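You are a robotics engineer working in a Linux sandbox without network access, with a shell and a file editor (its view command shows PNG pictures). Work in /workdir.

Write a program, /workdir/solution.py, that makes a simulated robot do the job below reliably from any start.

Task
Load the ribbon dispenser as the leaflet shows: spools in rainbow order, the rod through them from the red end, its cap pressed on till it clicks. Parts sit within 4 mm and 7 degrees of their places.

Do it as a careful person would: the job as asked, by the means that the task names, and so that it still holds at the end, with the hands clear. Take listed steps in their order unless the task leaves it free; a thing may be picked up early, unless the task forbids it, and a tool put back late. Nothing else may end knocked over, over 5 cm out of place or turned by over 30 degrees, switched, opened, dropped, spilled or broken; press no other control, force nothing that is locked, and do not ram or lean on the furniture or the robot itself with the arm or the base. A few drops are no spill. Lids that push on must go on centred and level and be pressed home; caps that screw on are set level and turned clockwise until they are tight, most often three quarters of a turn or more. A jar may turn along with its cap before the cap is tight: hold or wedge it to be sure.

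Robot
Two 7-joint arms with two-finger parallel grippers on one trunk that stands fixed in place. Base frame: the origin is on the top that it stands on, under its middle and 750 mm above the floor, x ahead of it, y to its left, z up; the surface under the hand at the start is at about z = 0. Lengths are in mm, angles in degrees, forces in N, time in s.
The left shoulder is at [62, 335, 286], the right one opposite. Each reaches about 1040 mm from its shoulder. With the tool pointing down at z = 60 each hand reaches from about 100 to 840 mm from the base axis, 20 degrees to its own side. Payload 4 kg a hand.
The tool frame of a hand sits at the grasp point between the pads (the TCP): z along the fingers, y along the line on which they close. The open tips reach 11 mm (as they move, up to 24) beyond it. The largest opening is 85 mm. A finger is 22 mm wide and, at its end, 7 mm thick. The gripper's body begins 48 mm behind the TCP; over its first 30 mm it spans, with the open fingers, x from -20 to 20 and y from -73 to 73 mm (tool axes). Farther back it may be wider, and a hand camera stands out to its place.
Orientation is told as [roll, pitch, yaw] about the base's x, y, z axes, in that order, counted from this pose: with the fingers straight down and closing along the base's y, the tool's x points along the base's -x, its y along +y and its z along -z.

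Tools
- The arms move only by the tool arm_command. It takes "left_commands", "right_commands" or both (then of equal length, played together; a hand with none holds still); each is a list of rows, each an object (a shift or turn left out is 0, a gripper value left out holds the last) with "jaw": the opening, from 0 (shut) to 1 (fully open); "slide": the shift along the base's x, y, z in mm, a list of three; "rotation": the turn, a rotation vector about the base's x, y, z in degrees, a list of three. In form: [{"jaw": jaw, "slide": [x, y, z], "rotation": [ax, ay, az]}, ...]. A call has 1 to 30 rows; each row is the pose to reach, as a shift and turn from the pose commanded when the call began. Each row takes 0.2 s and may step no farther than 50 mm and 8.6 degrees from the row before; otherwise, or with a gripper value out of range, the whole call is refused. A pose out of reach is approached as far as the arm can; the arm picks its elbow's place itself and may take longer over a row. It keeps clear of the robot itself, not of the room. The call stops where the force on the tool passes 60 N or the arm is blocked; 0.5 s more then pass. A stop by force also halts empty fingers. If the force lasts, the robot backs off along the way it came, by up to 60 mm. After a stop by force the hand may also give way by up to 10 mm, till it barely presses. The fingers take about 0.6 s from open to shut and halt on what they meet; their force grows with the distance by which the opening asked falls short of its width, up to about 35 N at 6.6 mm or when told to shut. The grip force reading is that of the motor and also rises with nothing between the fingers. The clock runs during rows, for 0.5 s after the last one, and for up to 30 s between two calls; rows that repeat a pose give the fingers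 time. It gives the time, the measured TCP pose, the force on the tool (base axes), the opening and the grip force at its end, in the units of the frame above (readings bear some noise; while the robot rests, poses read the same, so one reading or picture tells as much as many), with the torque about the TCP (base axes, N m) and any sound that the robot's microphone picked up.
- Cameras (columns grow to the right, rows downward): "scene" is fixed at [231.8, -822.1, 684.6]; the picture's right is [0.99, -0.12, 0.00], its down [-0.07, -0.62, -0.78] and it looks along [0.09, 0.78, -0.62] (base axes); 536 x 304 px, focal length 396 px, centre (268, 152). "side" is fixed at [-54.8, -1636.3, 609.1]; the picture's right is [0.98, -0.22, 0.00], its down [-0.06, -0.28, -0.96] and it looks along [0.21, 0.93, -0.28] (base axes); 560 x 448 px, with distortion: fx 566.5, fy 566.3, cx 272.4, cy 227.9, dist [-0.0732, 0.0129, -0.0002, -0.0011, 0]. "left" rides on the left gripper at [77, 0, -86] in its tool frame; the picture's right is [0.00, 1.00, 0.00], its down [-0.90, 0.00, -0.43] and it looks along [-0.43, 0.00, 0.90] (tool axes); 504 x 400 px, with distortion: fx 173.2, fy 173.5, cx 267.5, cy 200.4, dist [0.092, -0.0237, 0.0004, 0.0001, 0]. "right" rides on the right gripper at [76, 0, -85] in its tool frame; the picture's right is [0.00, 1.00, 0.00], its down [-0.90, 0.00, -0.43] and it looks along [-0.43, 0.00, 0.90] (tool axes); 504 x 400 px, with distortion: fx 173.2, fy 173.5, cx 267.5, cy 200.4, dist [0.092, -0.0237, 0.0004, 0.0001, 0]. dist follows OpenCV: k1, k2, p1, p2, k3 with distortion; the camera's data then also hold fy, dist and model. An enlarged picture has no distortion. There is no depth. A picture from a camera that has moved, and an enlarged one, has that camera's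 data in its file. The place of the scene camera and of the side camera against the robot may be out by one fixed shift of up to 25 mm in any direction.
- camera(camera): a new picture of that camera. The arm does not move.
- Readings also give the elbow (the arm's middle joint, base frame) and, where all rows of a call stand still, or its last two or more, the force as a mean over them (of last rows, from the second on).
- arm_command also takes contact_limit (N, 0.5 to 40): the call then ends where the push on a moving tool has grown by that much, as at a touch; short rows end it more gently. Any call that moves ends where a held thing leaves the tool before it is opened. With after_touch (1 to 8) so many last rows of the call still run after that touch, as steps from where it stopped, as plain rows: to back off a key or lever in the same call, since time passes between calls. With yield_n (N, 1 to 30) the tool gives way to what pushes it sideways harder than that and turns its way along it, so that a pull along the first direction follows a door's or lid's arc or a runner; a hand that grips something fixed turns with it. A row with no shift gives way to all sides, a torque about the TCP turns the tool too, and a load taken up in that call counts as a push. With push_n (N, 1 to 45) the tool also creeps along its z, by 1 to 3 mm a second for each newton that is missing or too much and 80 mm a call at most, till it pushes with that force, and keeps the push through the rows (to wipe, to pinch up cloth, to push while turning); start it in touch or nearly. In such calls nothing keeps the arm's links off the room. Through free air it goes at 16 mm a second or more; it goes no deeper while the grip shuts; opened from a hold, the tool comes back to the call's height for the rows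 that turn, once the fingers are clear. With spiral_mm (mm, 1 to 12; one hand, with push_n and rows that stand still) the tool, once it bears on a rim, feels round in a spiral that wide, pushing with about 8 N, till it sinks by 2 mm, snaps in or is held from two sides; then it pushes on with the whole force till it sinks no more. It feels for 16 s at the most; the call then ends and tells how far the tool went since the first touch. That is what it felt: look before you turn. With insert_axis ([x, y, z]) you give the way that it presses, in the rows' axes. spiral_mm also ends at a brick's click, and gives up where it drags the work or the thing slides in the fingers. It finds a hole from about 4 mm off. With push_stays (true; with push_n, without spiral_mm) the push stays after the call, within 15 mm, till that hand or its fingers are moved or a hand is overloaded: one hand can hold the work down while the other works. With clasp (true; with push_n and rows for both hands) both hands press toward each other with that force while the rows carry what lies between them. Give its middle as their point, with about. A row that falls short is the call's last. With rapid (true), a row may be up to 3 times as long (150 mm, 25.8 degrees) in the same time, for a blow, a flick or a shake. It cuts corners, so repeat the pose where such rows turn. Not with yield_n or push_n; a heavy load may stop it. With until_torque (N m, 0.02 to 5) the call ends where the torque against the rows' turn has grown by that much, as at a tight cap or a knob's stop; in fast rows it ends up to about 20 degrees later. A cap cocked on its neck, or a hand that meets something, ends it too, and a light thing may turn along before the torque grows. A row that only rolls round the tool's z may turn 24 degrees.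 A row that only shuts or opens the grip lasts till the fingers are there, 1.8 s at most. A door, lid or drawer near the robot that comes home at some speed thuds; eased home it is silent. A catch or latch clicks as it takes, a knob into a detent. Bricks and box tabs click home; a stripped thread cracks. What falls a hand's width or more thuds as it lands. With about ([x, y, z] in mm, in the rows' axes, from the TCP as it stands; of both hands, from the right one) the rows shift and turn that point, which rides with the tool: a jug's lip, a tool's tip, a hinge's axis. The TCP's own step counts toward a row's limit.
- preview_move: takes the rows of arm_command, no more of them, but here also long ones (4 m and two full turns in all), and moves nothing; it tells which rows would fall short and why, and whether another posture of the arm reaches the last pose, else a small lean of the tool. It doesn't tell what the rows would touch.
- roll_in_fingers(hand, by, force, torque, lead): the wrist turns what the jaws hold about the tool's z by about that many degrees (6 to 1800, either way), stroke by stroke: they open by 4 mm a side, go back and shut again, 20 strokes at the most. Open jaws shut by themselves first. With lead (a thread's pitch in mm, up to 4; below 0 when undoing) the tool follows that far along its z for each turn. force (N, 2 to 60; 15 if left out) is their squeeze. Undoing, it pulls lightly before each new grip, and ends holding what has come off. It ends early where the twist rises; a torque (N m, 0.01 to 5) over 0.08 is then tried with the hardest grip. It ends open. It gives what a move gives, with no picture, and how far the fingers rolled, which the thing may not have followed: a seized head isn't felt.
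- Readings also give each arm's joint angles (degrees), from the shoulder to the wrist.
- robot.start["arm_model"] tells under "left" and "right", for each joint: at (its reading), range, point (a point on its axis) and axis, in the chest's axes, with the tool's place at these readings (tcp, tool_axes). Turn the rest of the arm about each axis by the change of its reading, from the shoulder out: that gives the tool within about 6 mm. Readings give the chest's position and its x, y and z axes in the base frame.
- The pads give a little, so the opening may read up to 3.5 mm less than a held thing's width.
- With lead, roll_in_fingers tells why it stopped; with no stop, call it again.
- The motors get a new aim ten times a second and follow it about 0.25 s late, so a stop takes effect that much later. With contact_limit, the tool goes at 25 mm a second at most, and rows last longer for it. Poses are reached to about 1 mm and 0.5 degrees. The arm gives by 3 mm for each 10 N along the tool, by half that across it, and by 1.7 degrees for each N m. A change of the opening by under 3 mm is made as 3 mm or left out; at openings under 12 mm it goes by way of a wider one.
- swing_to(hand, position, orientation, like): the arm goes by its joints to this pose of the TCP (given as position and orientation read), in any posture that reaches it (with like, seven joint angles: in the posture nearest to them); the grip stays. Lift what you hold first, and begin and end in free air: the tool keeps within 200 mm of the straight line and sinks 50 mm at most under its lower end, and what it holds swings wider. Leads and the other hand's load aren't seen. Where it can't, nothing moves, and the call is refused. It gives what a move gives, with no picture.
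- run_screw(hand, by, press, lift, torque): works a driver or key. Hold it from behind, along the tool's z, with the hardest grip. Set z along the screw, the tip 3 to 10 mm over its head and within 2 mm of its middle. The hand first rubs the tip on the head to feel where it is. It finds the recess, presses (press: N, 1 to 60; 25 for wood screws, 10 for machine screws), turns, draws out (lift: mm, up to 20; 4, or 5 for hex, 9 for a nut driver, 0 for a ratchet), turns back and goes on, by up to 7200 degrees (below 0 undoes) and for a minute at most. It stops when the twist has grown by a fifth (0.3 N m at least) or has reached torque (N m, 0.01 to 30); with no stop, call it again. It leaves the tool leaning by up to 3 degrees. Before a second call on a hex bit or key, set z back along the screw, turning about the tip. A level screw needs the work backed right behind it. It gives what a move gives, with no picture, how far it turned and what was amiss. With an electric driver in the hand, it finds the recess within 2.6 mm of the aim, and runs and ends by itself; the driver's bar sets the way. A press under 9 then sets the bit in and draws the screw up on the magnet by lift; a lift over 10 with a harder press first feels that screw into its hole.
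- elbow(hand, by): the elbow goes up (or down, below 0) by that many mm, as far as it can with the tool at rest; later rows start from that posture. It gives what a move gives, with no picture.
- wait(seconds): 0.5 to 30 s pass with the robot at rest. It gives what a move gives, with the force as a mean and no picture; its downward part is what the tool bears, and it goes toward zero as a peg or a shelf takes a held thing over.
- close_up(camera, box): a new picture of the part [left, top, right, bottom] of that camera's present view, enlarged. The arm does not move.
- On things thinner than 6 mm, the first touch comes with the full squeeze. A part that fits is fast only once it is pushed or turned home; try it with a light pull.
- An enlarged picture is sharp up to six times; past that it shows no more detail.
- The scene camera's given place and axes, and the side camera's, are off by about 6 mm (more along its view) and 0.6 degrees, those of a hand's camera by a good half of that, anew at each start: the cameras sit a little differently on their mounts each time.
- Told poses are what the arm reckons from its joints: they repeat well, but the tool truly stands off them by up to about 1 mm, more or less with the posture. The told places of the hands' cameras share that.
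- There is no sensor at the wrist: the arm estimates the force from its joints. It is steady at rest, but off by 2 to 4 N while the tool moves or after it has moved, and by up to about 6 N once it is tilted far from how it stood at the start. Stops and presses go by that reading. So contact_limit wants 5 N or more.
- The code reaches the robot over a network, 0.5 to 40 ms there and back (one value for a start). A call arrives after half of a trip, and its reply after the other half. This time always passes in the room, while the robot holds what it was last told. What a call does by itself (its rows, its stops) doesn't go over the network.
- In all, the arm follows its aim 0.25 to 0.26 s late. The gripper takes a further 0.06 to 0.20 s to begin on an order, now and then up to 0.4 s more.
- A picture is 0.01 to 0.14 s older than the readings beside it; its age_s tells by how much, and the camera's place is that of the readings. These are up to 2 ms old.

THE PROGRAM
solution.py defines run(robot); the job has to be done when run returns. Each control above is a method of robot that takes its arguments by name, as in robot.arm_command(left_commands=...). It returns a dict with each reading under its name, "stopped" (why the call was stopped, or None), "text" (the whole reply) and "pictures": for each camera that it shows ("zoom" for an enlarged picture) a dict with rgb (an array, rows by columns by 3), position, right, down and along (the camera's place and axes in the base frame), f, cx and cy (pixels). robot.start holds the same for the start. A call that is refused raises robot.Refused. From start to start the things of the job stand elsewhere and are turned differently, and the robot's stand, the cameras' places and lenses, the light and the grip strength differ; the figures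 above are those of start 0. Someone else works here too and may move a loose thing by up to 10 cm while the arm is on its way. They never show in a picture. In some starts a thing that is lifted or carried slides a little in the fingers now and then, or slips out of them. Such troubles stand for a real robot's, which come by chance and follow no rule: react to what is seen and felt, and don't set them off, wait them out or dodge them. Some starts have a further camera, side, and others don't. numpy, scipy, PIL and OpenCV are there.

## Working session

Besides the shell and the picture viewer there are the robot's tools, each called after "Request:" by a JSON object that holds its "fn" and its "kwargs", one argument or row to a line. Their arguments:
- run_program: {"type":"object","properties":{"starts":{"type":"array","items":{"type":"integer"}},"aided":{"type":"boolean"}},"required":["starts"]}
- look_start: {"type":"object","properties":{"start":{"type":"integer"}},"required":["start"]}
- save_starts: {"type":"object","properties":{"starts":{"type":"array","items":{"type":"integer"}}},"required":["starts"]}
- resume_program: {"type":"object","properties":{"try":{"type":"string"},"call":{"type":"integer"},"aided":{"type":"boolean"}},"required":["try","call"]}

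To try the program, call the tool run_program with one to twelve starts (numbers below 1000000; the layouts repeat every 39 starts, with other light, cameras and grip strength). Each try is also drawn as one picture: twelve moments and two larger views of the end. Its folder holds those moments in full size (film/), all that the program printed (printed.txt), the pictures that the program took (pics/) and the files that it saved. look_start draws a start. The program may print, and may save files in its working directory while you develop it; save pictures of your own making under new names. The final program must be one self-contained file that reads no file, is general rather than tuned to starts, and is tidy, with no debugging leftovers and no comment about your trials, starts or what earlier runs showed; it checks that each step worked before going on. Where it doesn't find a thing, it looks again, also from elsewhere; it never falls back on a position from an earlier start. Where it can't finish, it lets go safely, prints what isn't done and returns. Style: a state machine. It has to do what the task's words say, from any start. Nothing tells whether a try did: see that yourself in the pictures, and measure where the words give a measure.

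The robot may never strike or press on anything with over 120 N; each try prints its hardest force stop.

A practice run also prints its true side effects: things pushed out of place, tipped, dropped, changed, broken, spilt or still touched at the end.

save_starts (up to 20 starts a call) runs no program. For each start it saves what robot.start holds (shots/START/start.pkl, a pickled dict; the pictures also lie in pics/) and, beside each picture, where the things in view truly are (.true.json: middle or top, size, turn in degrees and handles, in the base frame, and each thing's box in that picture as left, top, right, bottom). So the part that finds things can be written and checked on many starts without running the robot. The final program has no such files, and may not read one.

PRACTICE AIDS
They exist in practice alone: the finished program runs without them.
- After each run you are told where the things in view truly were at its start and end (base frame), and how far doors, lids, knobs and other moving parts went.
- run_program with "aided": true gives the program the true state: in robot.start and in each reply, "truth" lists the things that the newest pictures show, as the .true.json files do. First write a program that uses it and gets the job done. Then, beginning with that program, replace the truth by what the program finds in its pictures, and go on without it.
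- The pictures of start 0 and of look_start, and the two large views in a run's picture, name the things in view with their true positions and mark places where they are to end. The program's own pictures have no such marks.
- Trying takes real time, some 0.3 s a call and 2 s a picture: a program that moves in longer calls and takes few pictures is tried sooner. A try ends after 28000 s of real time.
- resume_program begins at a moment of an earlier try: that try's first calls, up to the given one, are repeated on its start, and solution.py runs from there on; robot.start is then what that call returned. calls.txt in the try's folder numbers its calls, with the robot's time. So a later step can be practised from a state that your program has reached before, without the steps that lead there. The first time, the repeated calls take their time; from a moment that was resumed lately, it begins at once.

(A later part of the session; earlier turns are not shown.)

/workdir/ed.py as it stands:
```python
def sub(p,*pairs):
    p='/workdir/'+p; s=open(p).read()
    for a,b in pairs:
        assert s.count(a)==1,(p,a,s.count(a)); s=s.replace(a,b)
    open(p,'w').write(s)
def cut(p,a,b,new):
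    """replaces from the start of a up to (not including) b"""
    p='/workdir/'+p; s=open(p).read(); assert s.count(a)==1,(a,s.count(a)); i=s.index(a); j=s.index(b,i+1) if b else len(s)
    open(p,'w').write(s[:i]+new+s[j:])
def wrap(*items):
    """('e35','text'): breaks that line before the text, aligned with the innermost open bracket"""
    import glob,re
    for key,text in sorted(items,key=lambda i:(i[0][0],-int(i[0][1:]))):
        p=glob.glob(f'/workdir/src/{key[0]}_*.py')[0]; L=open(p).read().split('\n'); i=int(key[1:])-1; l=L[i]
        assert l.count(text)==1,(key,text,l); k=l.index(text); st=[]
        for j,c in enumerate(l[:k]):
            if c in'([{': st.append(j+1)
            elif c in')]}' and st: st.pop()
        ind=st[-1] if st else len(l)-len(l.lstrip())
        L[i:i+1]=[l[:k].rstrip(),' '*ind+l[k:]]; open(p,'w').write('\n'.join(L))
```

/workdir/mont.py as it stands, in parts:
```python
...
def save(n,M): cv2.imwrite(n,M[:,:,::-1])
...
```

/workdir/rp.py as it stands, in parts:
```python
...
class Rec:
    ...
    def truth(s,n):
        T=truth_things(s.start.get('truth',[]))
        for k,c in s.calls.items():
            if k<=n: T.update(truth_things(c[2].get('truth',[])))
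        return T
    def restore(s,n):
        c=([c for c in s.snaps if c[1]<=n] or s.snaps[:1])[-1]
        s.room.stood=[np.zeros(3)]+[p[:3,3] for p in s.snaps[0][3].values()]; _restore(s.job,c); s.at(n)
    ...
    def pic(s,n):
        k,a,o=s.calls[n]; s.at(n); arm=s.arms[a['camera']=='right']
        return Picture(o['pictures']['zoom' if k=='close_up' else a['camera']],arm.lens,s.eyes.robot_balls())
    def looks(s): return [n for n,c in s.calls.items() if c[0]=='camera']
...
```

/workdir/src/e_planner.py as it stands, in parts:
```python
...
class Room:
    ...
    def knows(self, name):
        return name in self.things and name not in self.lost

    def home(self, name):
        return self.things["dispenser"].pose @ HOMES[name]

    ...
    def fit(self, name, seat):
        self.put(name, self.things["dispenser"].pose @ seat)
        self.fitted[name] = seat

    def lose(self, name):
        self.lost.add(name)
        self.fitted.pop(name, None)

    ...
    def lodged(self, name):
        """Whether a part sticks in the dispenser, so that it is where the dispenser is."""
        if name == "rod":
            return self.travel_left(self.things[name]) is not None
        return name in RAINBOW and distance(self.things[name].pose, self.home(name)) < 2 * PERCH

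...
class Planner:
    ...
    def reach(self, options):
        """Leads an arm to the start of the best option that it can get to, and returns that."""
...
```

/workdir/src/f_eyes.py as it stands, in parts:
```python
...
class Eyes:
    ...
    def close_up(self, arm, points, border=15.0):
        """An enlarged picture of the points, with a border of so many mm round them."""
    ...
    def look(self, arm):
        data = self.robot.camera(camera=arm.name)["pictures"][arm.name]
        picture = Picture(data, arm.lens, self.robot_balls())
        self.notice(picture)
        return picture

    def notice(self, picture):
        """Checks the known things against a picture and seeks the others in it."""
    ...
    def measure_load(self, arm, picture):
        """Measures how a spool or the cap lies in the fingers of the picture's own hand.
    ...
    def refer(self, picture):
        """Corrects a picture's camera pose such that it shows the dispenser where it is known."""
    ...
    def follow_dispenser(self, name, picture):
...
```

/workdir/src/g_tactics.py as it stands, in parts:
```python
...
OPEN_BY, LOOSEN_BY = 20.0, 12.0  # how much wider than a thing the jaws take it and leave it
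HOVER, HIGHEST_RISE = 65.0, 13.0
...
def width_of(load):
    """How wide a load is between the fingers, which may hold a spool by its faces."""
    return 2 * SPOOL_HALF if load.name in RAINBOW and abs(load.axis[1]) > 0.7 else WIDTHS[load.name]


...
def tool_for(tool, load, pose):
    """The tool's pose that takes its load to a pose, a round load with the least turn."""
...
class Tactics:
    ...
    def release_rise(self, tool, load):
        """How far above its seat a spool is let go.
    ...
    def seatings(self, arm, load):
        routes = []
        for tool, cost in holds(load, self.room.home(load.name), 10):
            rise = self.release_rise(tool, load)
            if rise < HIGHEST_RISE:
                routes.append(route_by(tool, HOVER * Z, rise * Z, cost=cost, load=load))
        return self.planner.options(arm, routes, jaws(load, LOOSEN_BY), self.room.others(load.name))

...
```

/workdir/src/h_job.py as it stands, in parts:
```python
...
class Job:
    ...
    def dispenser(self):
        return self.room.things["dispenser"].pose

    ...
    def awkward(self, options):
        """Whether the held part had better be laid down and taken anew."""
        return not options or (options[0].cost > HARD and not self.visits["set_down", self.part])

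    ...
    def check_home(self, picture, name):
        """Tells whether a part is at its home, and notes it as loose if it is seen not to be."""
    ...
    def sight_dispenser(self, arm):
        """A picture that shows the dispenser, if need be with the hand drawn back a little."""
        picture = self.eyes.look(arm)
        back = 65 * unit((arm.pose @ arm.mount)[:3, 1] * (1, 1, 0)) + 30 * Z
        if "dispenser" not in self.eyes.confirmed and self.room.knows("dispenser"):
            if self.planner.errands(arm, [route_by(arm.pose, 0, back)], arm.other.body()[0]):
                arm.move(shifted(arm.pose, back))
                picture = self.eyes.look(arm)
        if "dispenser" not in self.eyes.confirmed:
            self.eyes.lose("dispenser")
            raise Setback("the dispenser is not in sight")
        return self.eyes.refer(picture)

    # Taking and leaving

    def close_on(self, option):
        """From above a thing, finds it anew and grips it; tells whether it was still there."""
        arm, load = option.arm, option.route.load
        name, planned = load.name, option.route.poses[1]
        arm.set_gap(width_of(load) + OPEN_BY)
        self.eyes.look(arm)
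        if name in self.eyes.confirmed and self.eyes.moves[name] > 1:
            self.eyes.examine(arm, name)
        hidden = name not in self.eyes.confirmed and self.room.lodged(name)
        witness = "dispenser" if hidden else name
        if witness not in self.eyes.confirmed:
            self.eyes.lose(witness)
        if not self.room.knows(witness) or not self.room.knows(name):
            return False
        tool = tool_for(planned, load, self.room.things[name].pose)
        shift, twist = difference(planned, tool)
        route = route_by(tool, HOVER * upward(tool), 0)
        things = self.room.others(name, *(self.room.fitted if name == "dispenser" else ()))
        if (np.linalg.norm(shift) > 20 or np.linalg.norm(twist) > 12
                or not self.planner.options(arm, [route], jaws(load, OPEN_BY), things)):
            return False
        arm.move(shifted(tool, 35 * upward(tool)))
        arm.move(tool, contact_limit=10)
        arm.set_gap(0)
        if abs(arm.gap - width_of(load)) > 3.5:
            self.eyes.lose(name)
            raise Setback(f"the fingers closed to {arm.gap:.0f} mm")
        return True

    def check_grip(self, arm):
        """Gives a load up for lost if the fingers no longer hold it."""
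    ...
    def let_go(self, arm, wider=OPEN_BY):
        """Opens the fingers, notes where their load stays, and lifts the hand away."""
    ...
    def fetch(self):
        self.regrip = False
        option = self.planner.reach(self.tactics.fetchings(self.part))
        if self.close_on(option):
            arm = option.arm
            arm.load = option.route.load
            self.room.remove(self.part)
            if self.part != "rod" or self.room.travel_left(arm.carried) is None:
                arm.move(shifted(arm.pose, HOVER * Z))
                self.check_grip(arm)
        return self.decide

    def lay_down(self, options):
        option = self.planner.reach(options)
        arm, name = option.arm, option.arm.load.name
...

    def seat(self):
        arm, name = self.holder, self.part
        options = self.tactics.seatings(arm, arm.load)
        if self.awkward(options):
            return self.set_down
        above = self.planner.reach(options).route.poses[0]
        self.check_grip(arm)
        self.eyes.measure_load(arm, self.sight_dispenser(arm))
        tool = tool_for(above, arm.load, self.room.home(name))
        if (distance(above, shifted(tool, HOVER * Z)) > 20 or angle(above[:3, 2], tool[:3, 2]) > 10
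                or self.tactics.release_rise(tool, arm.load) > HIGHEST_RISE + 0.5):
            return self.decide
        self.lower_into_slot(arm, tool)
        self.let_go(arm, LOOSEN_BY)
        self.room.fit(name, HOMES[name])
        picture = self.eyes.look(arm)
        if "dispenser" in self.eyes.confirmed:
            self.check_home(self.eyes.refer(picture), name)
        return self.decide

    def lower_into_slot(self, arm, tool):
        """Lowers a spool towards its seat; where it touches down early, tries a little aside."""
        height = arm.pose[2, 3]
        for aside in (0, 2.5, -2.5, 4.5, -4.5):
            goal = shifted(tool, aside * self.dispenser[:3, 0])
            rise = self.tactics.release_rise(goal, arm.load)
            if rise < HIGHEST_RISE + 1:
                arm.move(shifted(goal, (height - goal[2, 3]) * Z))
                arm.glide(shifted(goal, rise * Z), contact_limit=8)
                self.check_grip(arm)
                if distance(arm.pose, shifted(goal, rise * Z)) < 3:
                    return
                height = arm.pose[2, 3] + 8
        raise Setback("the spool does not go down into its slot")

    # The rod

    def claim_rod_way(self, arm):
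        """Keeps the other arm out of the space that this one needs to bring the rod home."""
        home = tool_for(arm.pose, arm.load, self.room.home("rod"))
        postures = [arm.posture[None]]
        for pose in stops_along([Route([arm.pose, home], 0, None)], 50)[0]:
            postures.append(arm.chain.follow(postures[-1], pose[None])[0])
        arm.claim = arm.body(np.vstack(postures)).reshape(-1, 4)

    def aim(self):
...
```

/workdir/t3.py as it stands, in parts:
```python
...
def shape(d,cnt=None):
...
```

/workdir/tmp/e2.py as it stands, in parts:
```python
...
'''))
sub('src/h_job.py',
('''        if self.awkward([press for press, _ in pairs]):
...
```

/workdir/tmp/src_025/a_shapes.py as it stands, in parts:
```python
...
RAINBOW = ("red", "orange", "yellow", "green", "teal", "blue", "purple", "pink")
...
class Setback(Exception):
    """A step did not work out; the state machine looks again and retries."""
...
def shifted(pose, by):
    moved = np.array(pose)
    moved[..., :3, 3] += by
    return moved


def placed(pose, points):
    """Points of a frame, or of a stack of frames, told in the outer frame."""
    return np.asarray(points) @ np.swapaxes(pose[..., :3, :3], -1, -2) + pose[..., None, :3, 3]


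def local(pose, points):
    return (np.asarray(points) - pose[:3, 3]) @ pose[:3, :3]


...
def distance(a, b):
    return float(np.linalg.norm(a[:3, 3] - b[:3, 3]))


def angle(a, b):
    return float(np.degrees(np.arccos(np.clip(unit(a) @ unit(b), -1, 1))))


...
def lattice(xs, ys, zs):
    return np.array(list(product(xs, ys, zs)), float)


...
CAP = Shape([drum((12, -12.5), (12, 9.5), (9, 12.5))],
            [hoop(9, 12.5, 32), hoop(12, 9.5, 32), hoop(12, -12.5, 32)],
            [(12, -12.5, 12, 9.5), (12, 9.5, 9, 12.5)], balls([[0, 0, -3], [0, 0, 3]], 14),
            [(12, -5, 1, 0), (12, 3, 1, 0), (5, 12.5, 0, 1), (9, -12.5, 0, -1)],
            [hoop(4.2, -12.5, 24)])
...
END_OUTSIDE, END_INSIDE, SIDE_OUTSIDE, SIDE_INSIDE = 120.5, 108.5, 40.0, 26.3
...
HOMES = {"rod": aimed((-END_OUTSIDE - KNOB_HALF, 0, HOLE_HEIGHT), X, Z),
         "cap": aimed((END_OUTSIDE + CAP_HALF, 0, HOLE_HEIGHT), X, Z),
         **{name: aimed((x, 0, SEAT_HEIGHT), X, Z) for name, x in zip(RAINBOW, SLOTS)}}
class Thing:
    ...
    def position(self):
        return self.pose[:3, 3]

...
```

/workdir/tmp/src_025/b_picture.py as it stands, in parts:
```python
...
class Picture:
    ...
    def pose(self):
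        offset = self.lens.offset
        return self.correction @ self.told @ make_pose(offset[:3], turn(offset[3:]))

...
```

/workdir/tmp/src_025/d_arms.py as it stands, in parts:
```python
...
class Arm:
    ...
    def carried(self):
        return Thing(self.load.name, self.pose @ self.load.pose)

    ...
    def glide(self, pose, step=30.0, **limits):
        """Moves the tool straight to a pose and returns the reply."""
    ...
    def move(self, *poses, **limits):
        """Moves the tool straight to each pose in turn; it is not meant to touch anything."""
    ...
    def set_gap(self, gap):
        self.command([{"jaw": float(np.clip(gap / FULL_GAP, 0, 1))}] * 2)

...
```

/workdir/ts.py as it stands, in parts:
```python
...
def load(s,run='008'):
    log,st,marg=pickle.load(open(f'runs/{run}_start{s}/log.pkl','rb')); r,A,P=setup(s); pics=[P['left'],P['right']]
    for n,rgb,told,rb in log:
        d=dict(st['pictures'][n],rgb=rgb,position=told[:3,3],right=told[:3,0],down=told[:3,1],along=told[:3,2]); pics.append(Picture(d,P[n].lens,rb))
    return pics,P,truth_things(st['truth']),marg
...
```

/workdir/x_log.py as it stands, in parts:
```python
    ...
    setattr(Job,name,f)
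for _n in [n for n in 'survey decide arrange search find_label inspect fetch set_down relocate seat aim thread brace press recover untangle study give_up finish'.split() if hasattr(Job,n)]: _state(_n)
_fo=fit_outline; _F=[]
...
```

View /workdir/tmp/v.png

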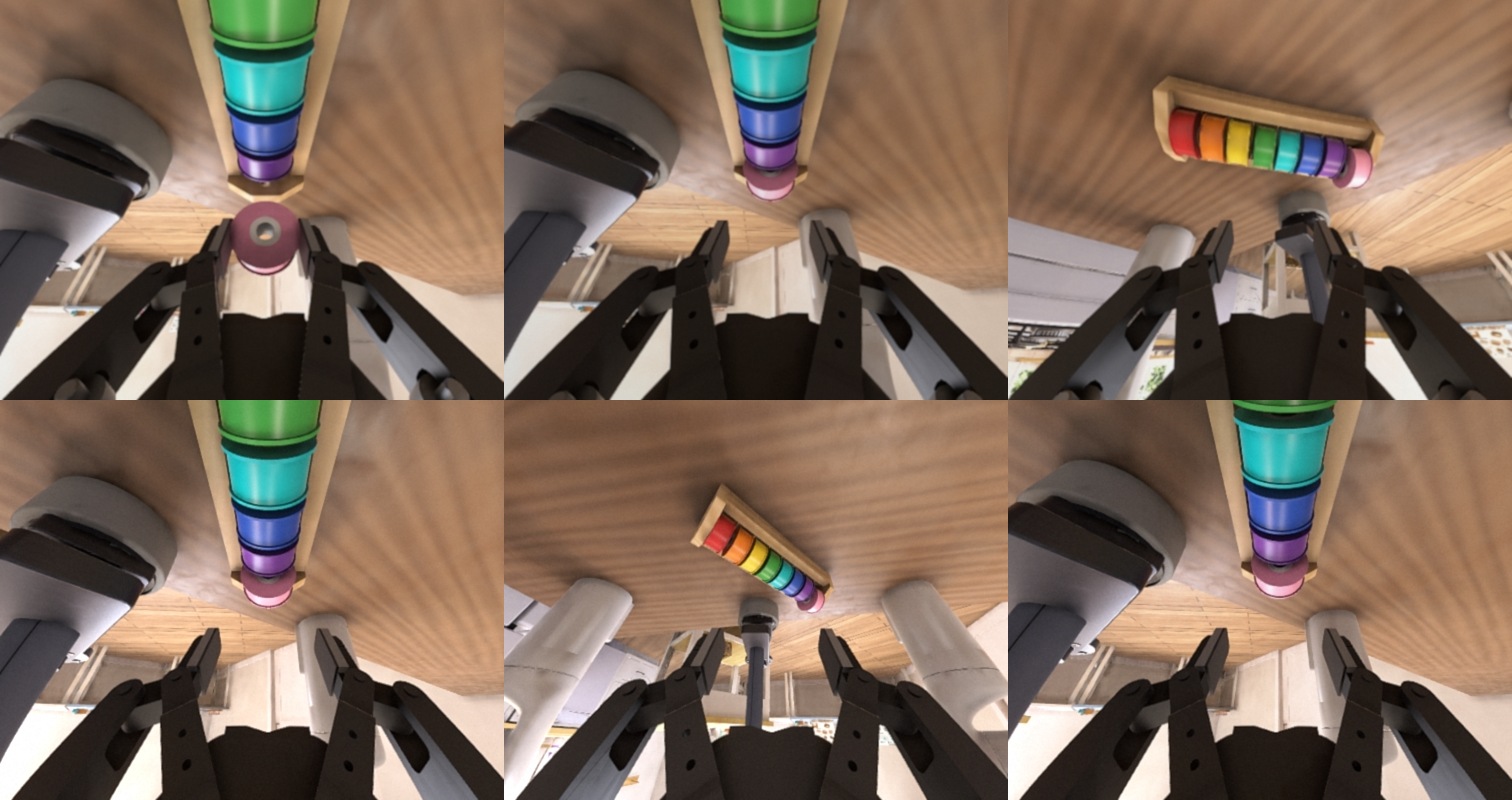

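```bash
cd /workdir; awk '$2 ~ /^#/ {n=substr($2,2)+0; if (n>=230 && n<=275) print}' runs/027_start204/log.txt | grep -vE "home\?|reach|look" | cut -c1-130 | head -30; grep -n -A9 "def lodged" src/c_finding.py src/e_planner.py src/a_shapes.py src/d_arms.py; echo; for f in runs/02[34567]_start*/log.txt; do awk -v f=$f '/STATE /{s=$4; p=$5} s=="seat" && /force on the tool changed/{getline; print f,p,$0}' $f; done | cut -c6-110; grep -l "RIDES HIGH" runs/02*/log.txt
```

```text
 407.4 #230   LOSE dispenser [('dispenser', 0.28, 676), ('pink', 0.57, 77), ('pink', 0.41, 87)]
 407.4 #230 STATE search pink
 409.9 #232 STATE fetch pink
 413.8 #235   LOSE dispenser [('dispenser', 0.28, 676), ('pink', 0.57, 77), ('pink', 0.37, 85)]
 413.8 #235 STATE search pink
 416.2 #237 STATE fetch pink
 425.5 #243   grip 50.2
 426.8 #244 STATE seat pink
 427.7 #246   refer ('dispenser', 0.83, 132) [-1.  -1.8 -1.3]
 427.7 #246   hold [('pink', 0.83, 109), ('pink', 0.83, 109)] [-1.   0.5 -3.2] 8.4
 432.2 #248    ! arm_command stopped in row 3 (right hand): the force on the tool changed by as muc [] [array([0.1, 0.6, 0.7]), ar
 432.2 #248   glide off [ 0.8 -0.   9.5] [ 0.2  0.  -0.4]
 437.8 #254   refer ('dispenser', 0.88, 105) [-1.2 -2.3 -1.4]
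 437.8 #254 STATE inspect rod
 447.9 #258   refer ('dispenser', 0.8, 294) [0. 0. 0.]
 447.9 #258 STATE fetch rod
 461.3 #264   grip 23.6
 462.6 #265 STATE aim rod
 472.6 #270   refer ('dispenser', 0.87, 255) [-0.8  0.2 -2.2]
 475.6 #273   refer ('dispenser', 0.77, 187) [-0.1  0.4 -0.2]
 475.6 #273   hold [('rod', 0.8, 153), ('rod', 0.8, 153)] [0.  0.5 1.3] 0.3
 477.0 #274   glide off [-0.9  0.7 -0.6] [-0.1  0.1 -0. ]
src/e_planner.py:58:    def lodged(self, name):
src/e_planner.py-59-        """Whether a part sticks in the dispenser, so that it is where the dispenser is."""
src/e_planner.py-60-        if name == "rod":
src/e_planner.py-61-            return self.travel_left(self.things[name]) is not None
src/e_planner.py-62-        return name in RAINBOW and distance(self.things[name].pose, self.home(name)) < 2 * PERCH
src/e_planner.py-63-
src/e_planner.py-64-    def imagined(self):
src/e_planner.py-65-        """A copy in which things can be moved for planning."""
src/e_planner.py-66-        room = copy(self)
src/e_planner.py-67-        room.things, room.lost, room.fitted = dict(self.things), set(self.lost), dict(self.fitted)

023_start105/log.txt green  187.8 #89   glide off [-0.3  0.3  7.8] [-0.2 -0.  -0.1]
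023_start105/log.txt green  189.9 #91   glide off [ 0.3 -0.2  8.1] [-0.2 -0.  -0. ]
023_start105/log.txt green  192.0 #93   glide off [0.1 0.2 7.8] [-0.2 -0.1 -0.1]
023_start105/log.txt green  194.1 #95   glide off [-0.   0.1  7.9] [ 0.2  0.2 -0.1]
024_start112/log.txt teal  206.2 #104   glide off [ 0.5 -0.   3.5] [ 0.1 -0.1 -0.1]
024_start117/log.txt pink  327.8 #170   glide off [-0.6  0.4  2.8] [ 0.2 -0.1 -0.1]
024_start119/log.txt blue  306.4 #154   glide off [-0.1 -0.9  5.9] [0.1 0.  0.3]
024_start123/log.txt red   84.0 #46   glide off [-0.   0.2  6.3] [ 0.1 -0.2  0.1]
024_start123/log.txt red   86.0 #48   glide off [0.  0.5 9.5] [ 0.3 -0.2  0.1]
024_start123/log.txt red   88.3 #50   glide off [ 0.3 -0.4  7.7] [ 0.1  0.1 -0.2]
024_start123/log.txt red   90.4 #52   glide off [-0.6  0.2  9.9] [ 0.1 -0.1  0.1]
024_start123/log.txt red   92.7 #54   glide off [0.3 0.3 3.7] [ 0.5 -0.2  0.2]
024_start123/log.txt pink  400.8 #212   glide off [-1.   0.2  5.5] [ 0.1 -0.1 -0.1]
026_start204/log.txt yellow  134.4 #73   glide off [-0.1  0.3  9. ] [-0.1  0.2 -0.3]
026_start207/log.txt orange   83.1 #43   glide off [-0.3 -0.1  9.3] [-0.1 -0.   0.2]
026_start207/log.txt pink  275.8 #155   glide off [0.3 0.7 4. ] [ 0.3  0.1 -0.1]
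027_start204/log.txt pink  338.3 #179   glide off [-0.9  0.4  2.5] [-0.  -0.1 -0.1]
027_start204/log.txt pink  432.2 #248   glide off [ 0.8 -0.   9.5] [ 0.2  0.  -0.4]
027_start207/log.txt red   54.9 #26   glide off [ 0.6  0.1 36.3] [ 0.   0.3 -0. ]
027_start207/log.txt orange   87.2 #45   glide off [ 0.1  0.2 10. ] [ 0.1 -0.2 -0.2]
027_start285/log.txt red   64.1 #26   glide off [-0.1  0.2 36.1] [-0.   0.2 -0.3]
027_start285/log.txt yellow  133.1 #62   glide off [-0.5 -0.1  8.3] [-0.2 -0.3  0. ]
runs/024_start117/log.txt
runs/027_start204/log.txt
```

```bash
cd /workdir; cat > tmp/sx.py <<'E'
from rp import *
rows=[]
for run in sys.argv[2:]:
    R=Rec(run)
    for c in R.snaps:
        if c[7]['state']!='seat': continue
        n=next((k for k in R.looks() if k>c[1]),None); nxt=min([d[1] for d in R.snaps if d[1]>c[1]]+[1e9])
        if n is None or n>nxt: continue
        R.restore(c[1]); p=R.pic(n); arm=R.job.holder
        if not arm or p.lens is not arm.lens: continue
        t=[t for t in R.calls[n][2]['truth'] if t['name']==c[2]+' spool']
        if not t: continue
        t=t[0]; TD=R.truth(n)['dispenser'].pose; prior=arm.carried.position
        try: R.eyes.follow_dispenser('dispenser',p); R.eyes.refer(p); R.eyes.measure_load(arm,p)
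        except Setback: continue
        D=R.room.things['dispenser'].pose; away=np.sign(D[:3,0]@(arm.carried.position-p.eye))
        e=lambda q:away*(local(TD,np.array(t['centre'],float))-local(D,q))[0]
        stop=[k for k in range(n,min(nxt,n+4)+1) if k in R.calls and 'changed by' in (R.calls[k][2]['stopped'] or '')]
        shift=away*D[:3,0]@(placed(p.correction,arm.carried.position[None])[0]-arm.carried.position)
        rows.append((int(run[:3]),int(run[9:]),RAINBOW.index(c[2]),away,e(arm.carried.position),e(prior),shift,away*D[:3,0]@(TD[:3,3]-D[:3,3]),len(stop),arm.pose[2,2]))
np.save(sys.argv[1],np.array(rows))
E
export OMP_NUM_THREADS=1 OPENBLAS_NUM_THREADS=1; (./py tmp/sx.py tmp/sx0.npy $(ls runs | grep -E "^02[36]_") $(ls runs | grep -E "^027_start3") > tmp/a.txt 2>&1 & ./py tmp/sx.py tmp/sx1.npy $(ls runs | grep -E "^024_|^027_start2") > tmp/b.txt 2>&1; wait); cat tmp/a.txt tmp/b.txt; python - <<'E'
import numpy as np,glob
np.set_printoptions(precision=1,suppress=True,linewidth=160)
r=np.vstack([np.load(f) for f in glob.glob('/workdir/tmp/sx?.npy')]); print(r.shape, r[:,4].mean(), r[:,4].std())
for a in(1,-1):
  for k in range(8):
    q=r[(r[:,2]==k)&(r[:,3]==a)]
    if len(q): print(a,k,len(q),'err %.1f sd %.1f'%(q[:,4].mean(),q[:,4].std()),'prior %.1f sd %.1f'%(q[:,5].mean(),q[:,5].std()),'stops',int(q[:,8].sum()))
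print(r[r[:,8]>0])
E
grep -n "^SLOTS\|^DIVIDERS\|^SPOOL_\|^SEAT_\|^END_\|^WALL_\|PERCH =" src/*.py; sed -n 137,150p src/g_tactics.py
```

```text
(316, 10) -0.07351203715766348 0.9978623742150516
1 1 12 err 0.1 sd 0.8 prior 0.4 sd 1.6 stops 0
1 2 3 err 0.4 sd 0.6 prior 0.4 sd 0.5 stops 0
1 3 6 err -0.3 sd 0.6 prior -0.0 sd 1.0 stops 0
1 4 6 err -2.1 sd 0.9 prior -1.0 sd 1.0 stops 1
1 5 9 err -1.7 sd 1.5 prior -0.5 sd 1.5 stops 1
1 6 10 err -1.1 sd 0.7 prior 1.8 sd 1.4 stops 0
1 7 42 err -1.1 sd 1.0 prior 0.9 sd 1.4 stops 5
-1 0 40 err 0.1 sd 0.7 prior 0.9 sd 1.1 stops 4
-1 1 27 err 0.5 sd 0.8 prior 0.4 sd 0.8 stops 2
-1 2 36 err 0.7 sd 0.5 prior 0.7 sd 1.0 stops 2
-1 3 33 err -0.2 sd 0.5 prior 0.2 sd 1.2 stops 2
-1 4 33 err 0.2 sd 0.6 prior 0.5 sd 1.1 stops 0
-1 5 30 err 0.2 sd 0.7 prior 0.9 sd 1.0 stops 0
-1 6 29 err 0.4 sd 0.6 prior 0.9 sd 1.2 stops 0
[[ 23.  105.    3.   -1.   -0.6  -1.1   0.5   0.2   2.   -0.9]
 [ 26.  204.    2.   -1.    1.5   2.3   0.5  -2.2   1.   -0.9]
 [ 26.  207.    1.   -1.    2.1   0.9   0.4  -2.2   1.   -0.9]
 [ 26.  207.    7.    1.   -1.2   1.3   2.7  -2.    1.   -0.9]
 [ 24.  112.    4.    1.   -2.7  -0.1   3.5   0.    1.   -0.9]
 [ 24.  117.    7.    1.   -2.9   0.6   3.6  -0.9   1.   -0.9]
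 [ 24.  119.    5.    1.   -0.3  -3.5  -2.2   2.3   1.   -0.9]
 [ 24.  123.    0.   -1.    0.4   1.4   2.   -2.5   2.   -0.7]
 [ 24.  123.    7.    1.   -2.6  -0.8   2.5  -0.6   1.   -0.9]
 [ 27.  204.    7.    1.   -2.7  -0.4   2.1   0.4   1.   -0.9]
 [ 27.  204.    7.    1.   -1.   -1.7   2.1   0.1   1.   -0.9]
 [ 27.  207.    0.   -1.    1.3   0.8   0.5  -1.5   1.   -0.9]
 [ 27.  207.    1.   -1.    2.    1.2   0.4  -1.8   1.   -0.9]
 [ 27.  285.    0.   -1.    1.9   1.4   0.3  -0.6   1.   -0.9]
 [ 27.  285.    2.   -1.    2.1   0.6   0.2  -0.4   1.   -0.9]]
src/a_shapes.py:162:SPOOL_RADIUS, SPOOL_HALF = 25.0, 11.0
src/a_shapes.py:194:END_OUTSIDE, END_INSIDE, SIDE_OUTSIDE, SIDE_INSIDE = 120.5, 108.5, 40.0, 26.3
src/a_shapes.py:196:PERCH = 11.0  # how much too high a spool sits that is caught on a divider
src/a_shapes.py:197:DIVIDERS = np.arange(-3, 4) * 27.6
src/a_shapes.py:198:SLOTS = np.convolve([-END_INSIDE - 0.5, *DIVIDERS, END_INSIDE + 0.5], (0.5, 0.5), "valid")
                                    self.room.others(name))

    def release_rise(self, tool, load):
        """How far above its seat a spool is let go.

        The fingers have to stay over the walls, and too high to pinch the next spool.
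        """
        hand = placed_balls(tool, jaws(load, LOOSEN_BY))
        pads = local(self.room.things["dispenser"].pose, placed(tool, lattice(
            (-FINGER_HALF, FINGER_HALF), (0,), finger_reach(width_of(load)) - np.arange(30))))
        floors = np.where(np.abs(pads[:, 0]) > END_INSIDE - 0.5, SEAT_HEIGHT + 12, 0)
        for seat in self.room.fitted.values():
            floors[np.abs(pads[:, 0] - seat[0, 3]) < SPOOL_HALF + 1.5] = SEAT_HEIGHT + 4
        return max(5.0, WALL_HEIGHT + 4 - (hand[:, 2] - hand[:, 3]).min(), *(floors - pads[:, 2]))
```

```bash
cd /workdir; cat > tmp/e4.py <<'E'
from ed import *
cut('src/h_job.py','''        above = self.planner.reach(options).route.poses[0]
''','''    # The rod

''','''        above = self.planner.reach(options).route.poses[0]
        inward = -np.sign(HOMES[name][0, 3])
        for aside in inward * np.array([0, 2, -2, 4, -4]):
            self.sight_dispenser(arm)
            self.measure_beside(arm, HOMES[name][0, 3] + np.array([-45, 45]))
            seat = shifted(self.room.home(name), aside * self.dispenser[:3, 0])
            tool = tool_for(above, arm.load, seat)
            rise = self.tactics.release_rise(tool, arm.load)
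            if (distance(above, shifted(tool, HOVER * Z)) > 20
                    or angle(above[:3, 2], tool[:3, 2]) > 10):
                return self.decide
            if rise < HIGHEST_RISE + 1 and self.lower_into_slot(arm, shifted(tool, rise * Z)):
                return self.release
        raise Setback("the spool does not go down into its slot")

    def lower_into_slot(self, arm, goal):
        """Tells whether a spool went down untouched; if it did not, it is lifted out again."""
        above = shifted(goal, (arm.pose[2, 3] - goal[2, 3]) * Z)
        arm.move(above)
        touched = arm.glide(goal, contact_limit=8)["stopped"]
        self.check_grip(arm)
        if touched or distance(arm.pose, goal) > 3:
            arm.move(above)
            return False
        return True

    def release(self):
        """Lets a spool down into its slot, and looks whether it has arrived."""
        arm, name = self.holder, self.part
        self.let_go(arm, LOOSEN_BY)
        self.room.fit(name, HOMES[name])
        picture = self.eyes.look(arm)
        if "dispenser" in self.eyes.confirmed:
            self.check_home(self.eyes.refer(picture), name)
        return self.decide

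''')
sub('src/h_job.py',
('''    # Taking and leaving
''','''    def measure_beside(self, arm, stretch):
        """Measures a load against a stretch of the dispenser, in one enlarged picture."""
        self.check_grip(arm)
        part = lattice(np.clip(stretch, -END_OUTSIDE, END_OUTSIDE), (-40, 40), (0, 57))
        points = np.vstack([placed(self.dispenser, part),
                            placed(arm.carried.pose, arm.load.shape.corners)])
        self.eyes.measure_load(arm, self.eyes.refer(self.eyes.close_up(arm, points)))

    # Taking and leaving
'''),
('''        self.check_grip(arm)
        end = placed(self.dispenser, lattice((END_OUTSIDE, 60), (-40, 40), (0, 57)))
        picture = self.eyes.close_up(arm, np.vstack([end, placed(arm.carried.pose, CAP.corners)]))
        self.eyes.measure_load(arm, self.eyes.refer(picture))
''','''        self.measure_beside(arm, (60, END_OUTSIDE))
'''),
('''        """A picture that shows the dispenser, if need be with the hand drawn back a little."""
        picture = self.eyes.look(arm)
''','''        """Finds the dispenser anew, if need be with the hand drawn back a little."""
        self.eyes.look(arm)
'''),
('''                arm.move(shifted(arm.pose, back))
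                picture = self.eyes.look(arm)
''','''                arm.move(shifted(arm.pose, back))
                self.eyes.look(arm)
'''),
('''            raise Setback("the dispenser is not in sight")
        return self.eyes.refer(picture)
''','''            raise Setback("the dispenser is not in sight")
'''),
('''        arm.set_gap(width_of(load) + OPEN_BY)
        self.eyes.look(arm)
''','''        arm.set_gap(width_of(load) + OPEN_BY)
        picture = self.eyes.look(arm)
'''),
('''        hidden = name not in self.eyes.confirmed and self.room.lodged(name)
        witness = "dispenser" if hidden else name
        if witness not in self.eyes.confirmed:
            self.eyes.lose(witness)
        if not self.room.knows(witness) or not self.room.knows(name):
            return False
''','''        if name not in self.eyes.confirmed:
            if not self.room.lodged(name):
                self.eyes.lose(name)
            elif "dispenser" not in self.eyes.confirmed:
                self.eyes.refer(picture)
        if not self.room.knows(name):
            return False
'''))
E
./py tmp/e4.py; sed -i "s/ relocate seat aim / relocate seat release aim /" x_log.py; sed -n 20,66p src/e_planner.py; sed -n '/def refer/,/return picture/p' src/f_eyes.py >/dev/null; cat > tmp/t5.py <<'E'
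from rp import *
R=Rec('027_start204')
for n in (190,195,215):
    R.restore(n-1); p=R.pic(n); R.eyes.notice(p)
    try: R.eyes.refer(p); print(n,'ok',R.room.lodged('pink'),R.room.knows('pink'),R.eyes.confirmed)
    except Setback as e: print(n,e)
E
./py tmp/t5.py
```

```text
    def others(self, *names):
        return [thing for name, thing in self.things.items()
                if name not in names and name not in self.lost]

    def knows(self, name):
        return name in self.things and name not in self.lost

    def home(self, name):
        return self.things["dispenser"].pose @ HOMES[name]

    def put(self, name, pose):
        """Notes where a thing is; what sits in the dispenser moves along with it."""
        if name not in self.things:
            self.stood.append(pose[:3, 3])
        self.things[name] = Thing(name, pose)
        self.lost.discard(name)
        self.fitted.pop(name, None)
        if name == "dispenser":
            self.things.update({part: Thing(part, pose @ seat)
                                for part, seat in self.fitted.items()})

    def fit(self, name, seat):
        self.put(name, self.things["dispenser"].pose @ seat)
        self.fitted[name] = seat

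    def lose(self, name):
        self.lost.add(name)
        self.fitted.pop(name, None)

    def travel_left(self, rod):
        """How far a rod has yet to go, if its tip is in the dispenser; else None."""
        if "dispenser" not in self.things:
            return None
        knob, tip = local(self.things["dispenser"].pose, placed(rod.pose, [0 * Z, ROD_TIP * Z]))
        in_line = np.hypot(tip[1], tip[2] - HOLE_HEIGHT) < 9
        threaded = in_line and tip[0] > max(-END_OUTSIDE, knob[0])
        return HOMES["rod"][0, 3] - knob[0] if threaded else None

    def lodged(self, name):
        """Whether a part sticks in the dispenser, so that it is where the dispenser is."""
        if name == "rod":
            return self.travel_left(self.things[name]) is not None
        return name in RAINBOW and distance(self.things[name].pose, self.home(name)) < 2 * PERCH

    def imagined(self):
        """A copy in which things can be moved for planning."""
        room = copy(self)
190 ok True True set()
195 ok True True set()
215 ok True True set()
```

```bash
cd /workdir; cat > tmp/e5.py <<'E'
from ed import *
sub('src/h_job.py',
('''        if name not in self.eyes.confirmed:
            if not self.room.lodged(name):
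                self.eyes.lose(name)
            elif "dispenser" not in self.eyes.confirmed:
                self.eyes.refer(picture)
        if not self.room.knows(name):
            return False
''','''        lodged = self.room.lodged(name)
        if not lodged and name not in self.eyes.confirmed:
            self.eyes.lose(name)
        if not self.room.knows(name) or (lodged and not self.room.knows("dispenser")):
            return False
        if lodged and "dispenser" not in self.eyes.confirmed:
            self.eyes.refer(picture)
'''))
cut('src/h_job.py','''    def seat(self):
''','''    def release(self):
''','''    def seat(self):
        """Lowers a spool into its slot; where it touches down early, tries a little aside."""
        arm, name = self.holder, self.part
        options = self.tactics.seatings(arm, arm.load)
        if self.awkward(options):
            return self.set_down
        above, slot = self.planner.reach(options).route.poses[0], HOMES[name][0, 3]
        for inward in (0, 2, -2, 4, -4):
            self.sight_dispenser(arm)
            self.measure_beside(arm, (slot - 45, slot + 45))
            tool = tool_for(above, arm.load, self.room.home(name))
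            if (distance(above, shifted(tool, HOVER * Z)) > 20
                    or angle(above[:3, 2], tool[:3, 2]) > 10
                    or self.tactics.release_rise(tool, arm.load) > HIGHEST_RISE + 0.5):
                return self.decide
            if self.lower(arm, shifted(tool, -inward * np.sign(slot) * self.dispenser[:3, 0])):
                return self.release
        raise Setback("the spool does not go down into its slot")

    def lower(self, arm, tool):
        """Tells whether a spool went down untouched; if it did not, it is lifted out again."""
        rise = self.tactics.release_rise(tool, arm.load)
        if rise > HIGHEST_RISE + 1:
            return False
        goal = shifted(tool, rise * Z)
        arm.move(shifted(goal, (arm.pose[2, 3] - goal[2, 3]) * Z))
        touched = arm.glide(goal, contact_limit=8)["stopped"] or distance(arm.pose, goal) > 3
        self.check_grip(arm)
        if touched:
            arm.move(shifted(tool, HOVER * Z))
        return not touched

''')
E
./py tmp/e5.py; ./build.sh devtools.py x_log.py; ./py sim.py 0 12 20
```

```text
2679 solution.py
0 t=350 cpu=50 [left 90] [right 135] | 
12 t=326 cpu=40 relocate:rod [right 90] [left 120] | 
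20 t=320 cpu=25 relocate:rod [left 90] [right 120] | 
```

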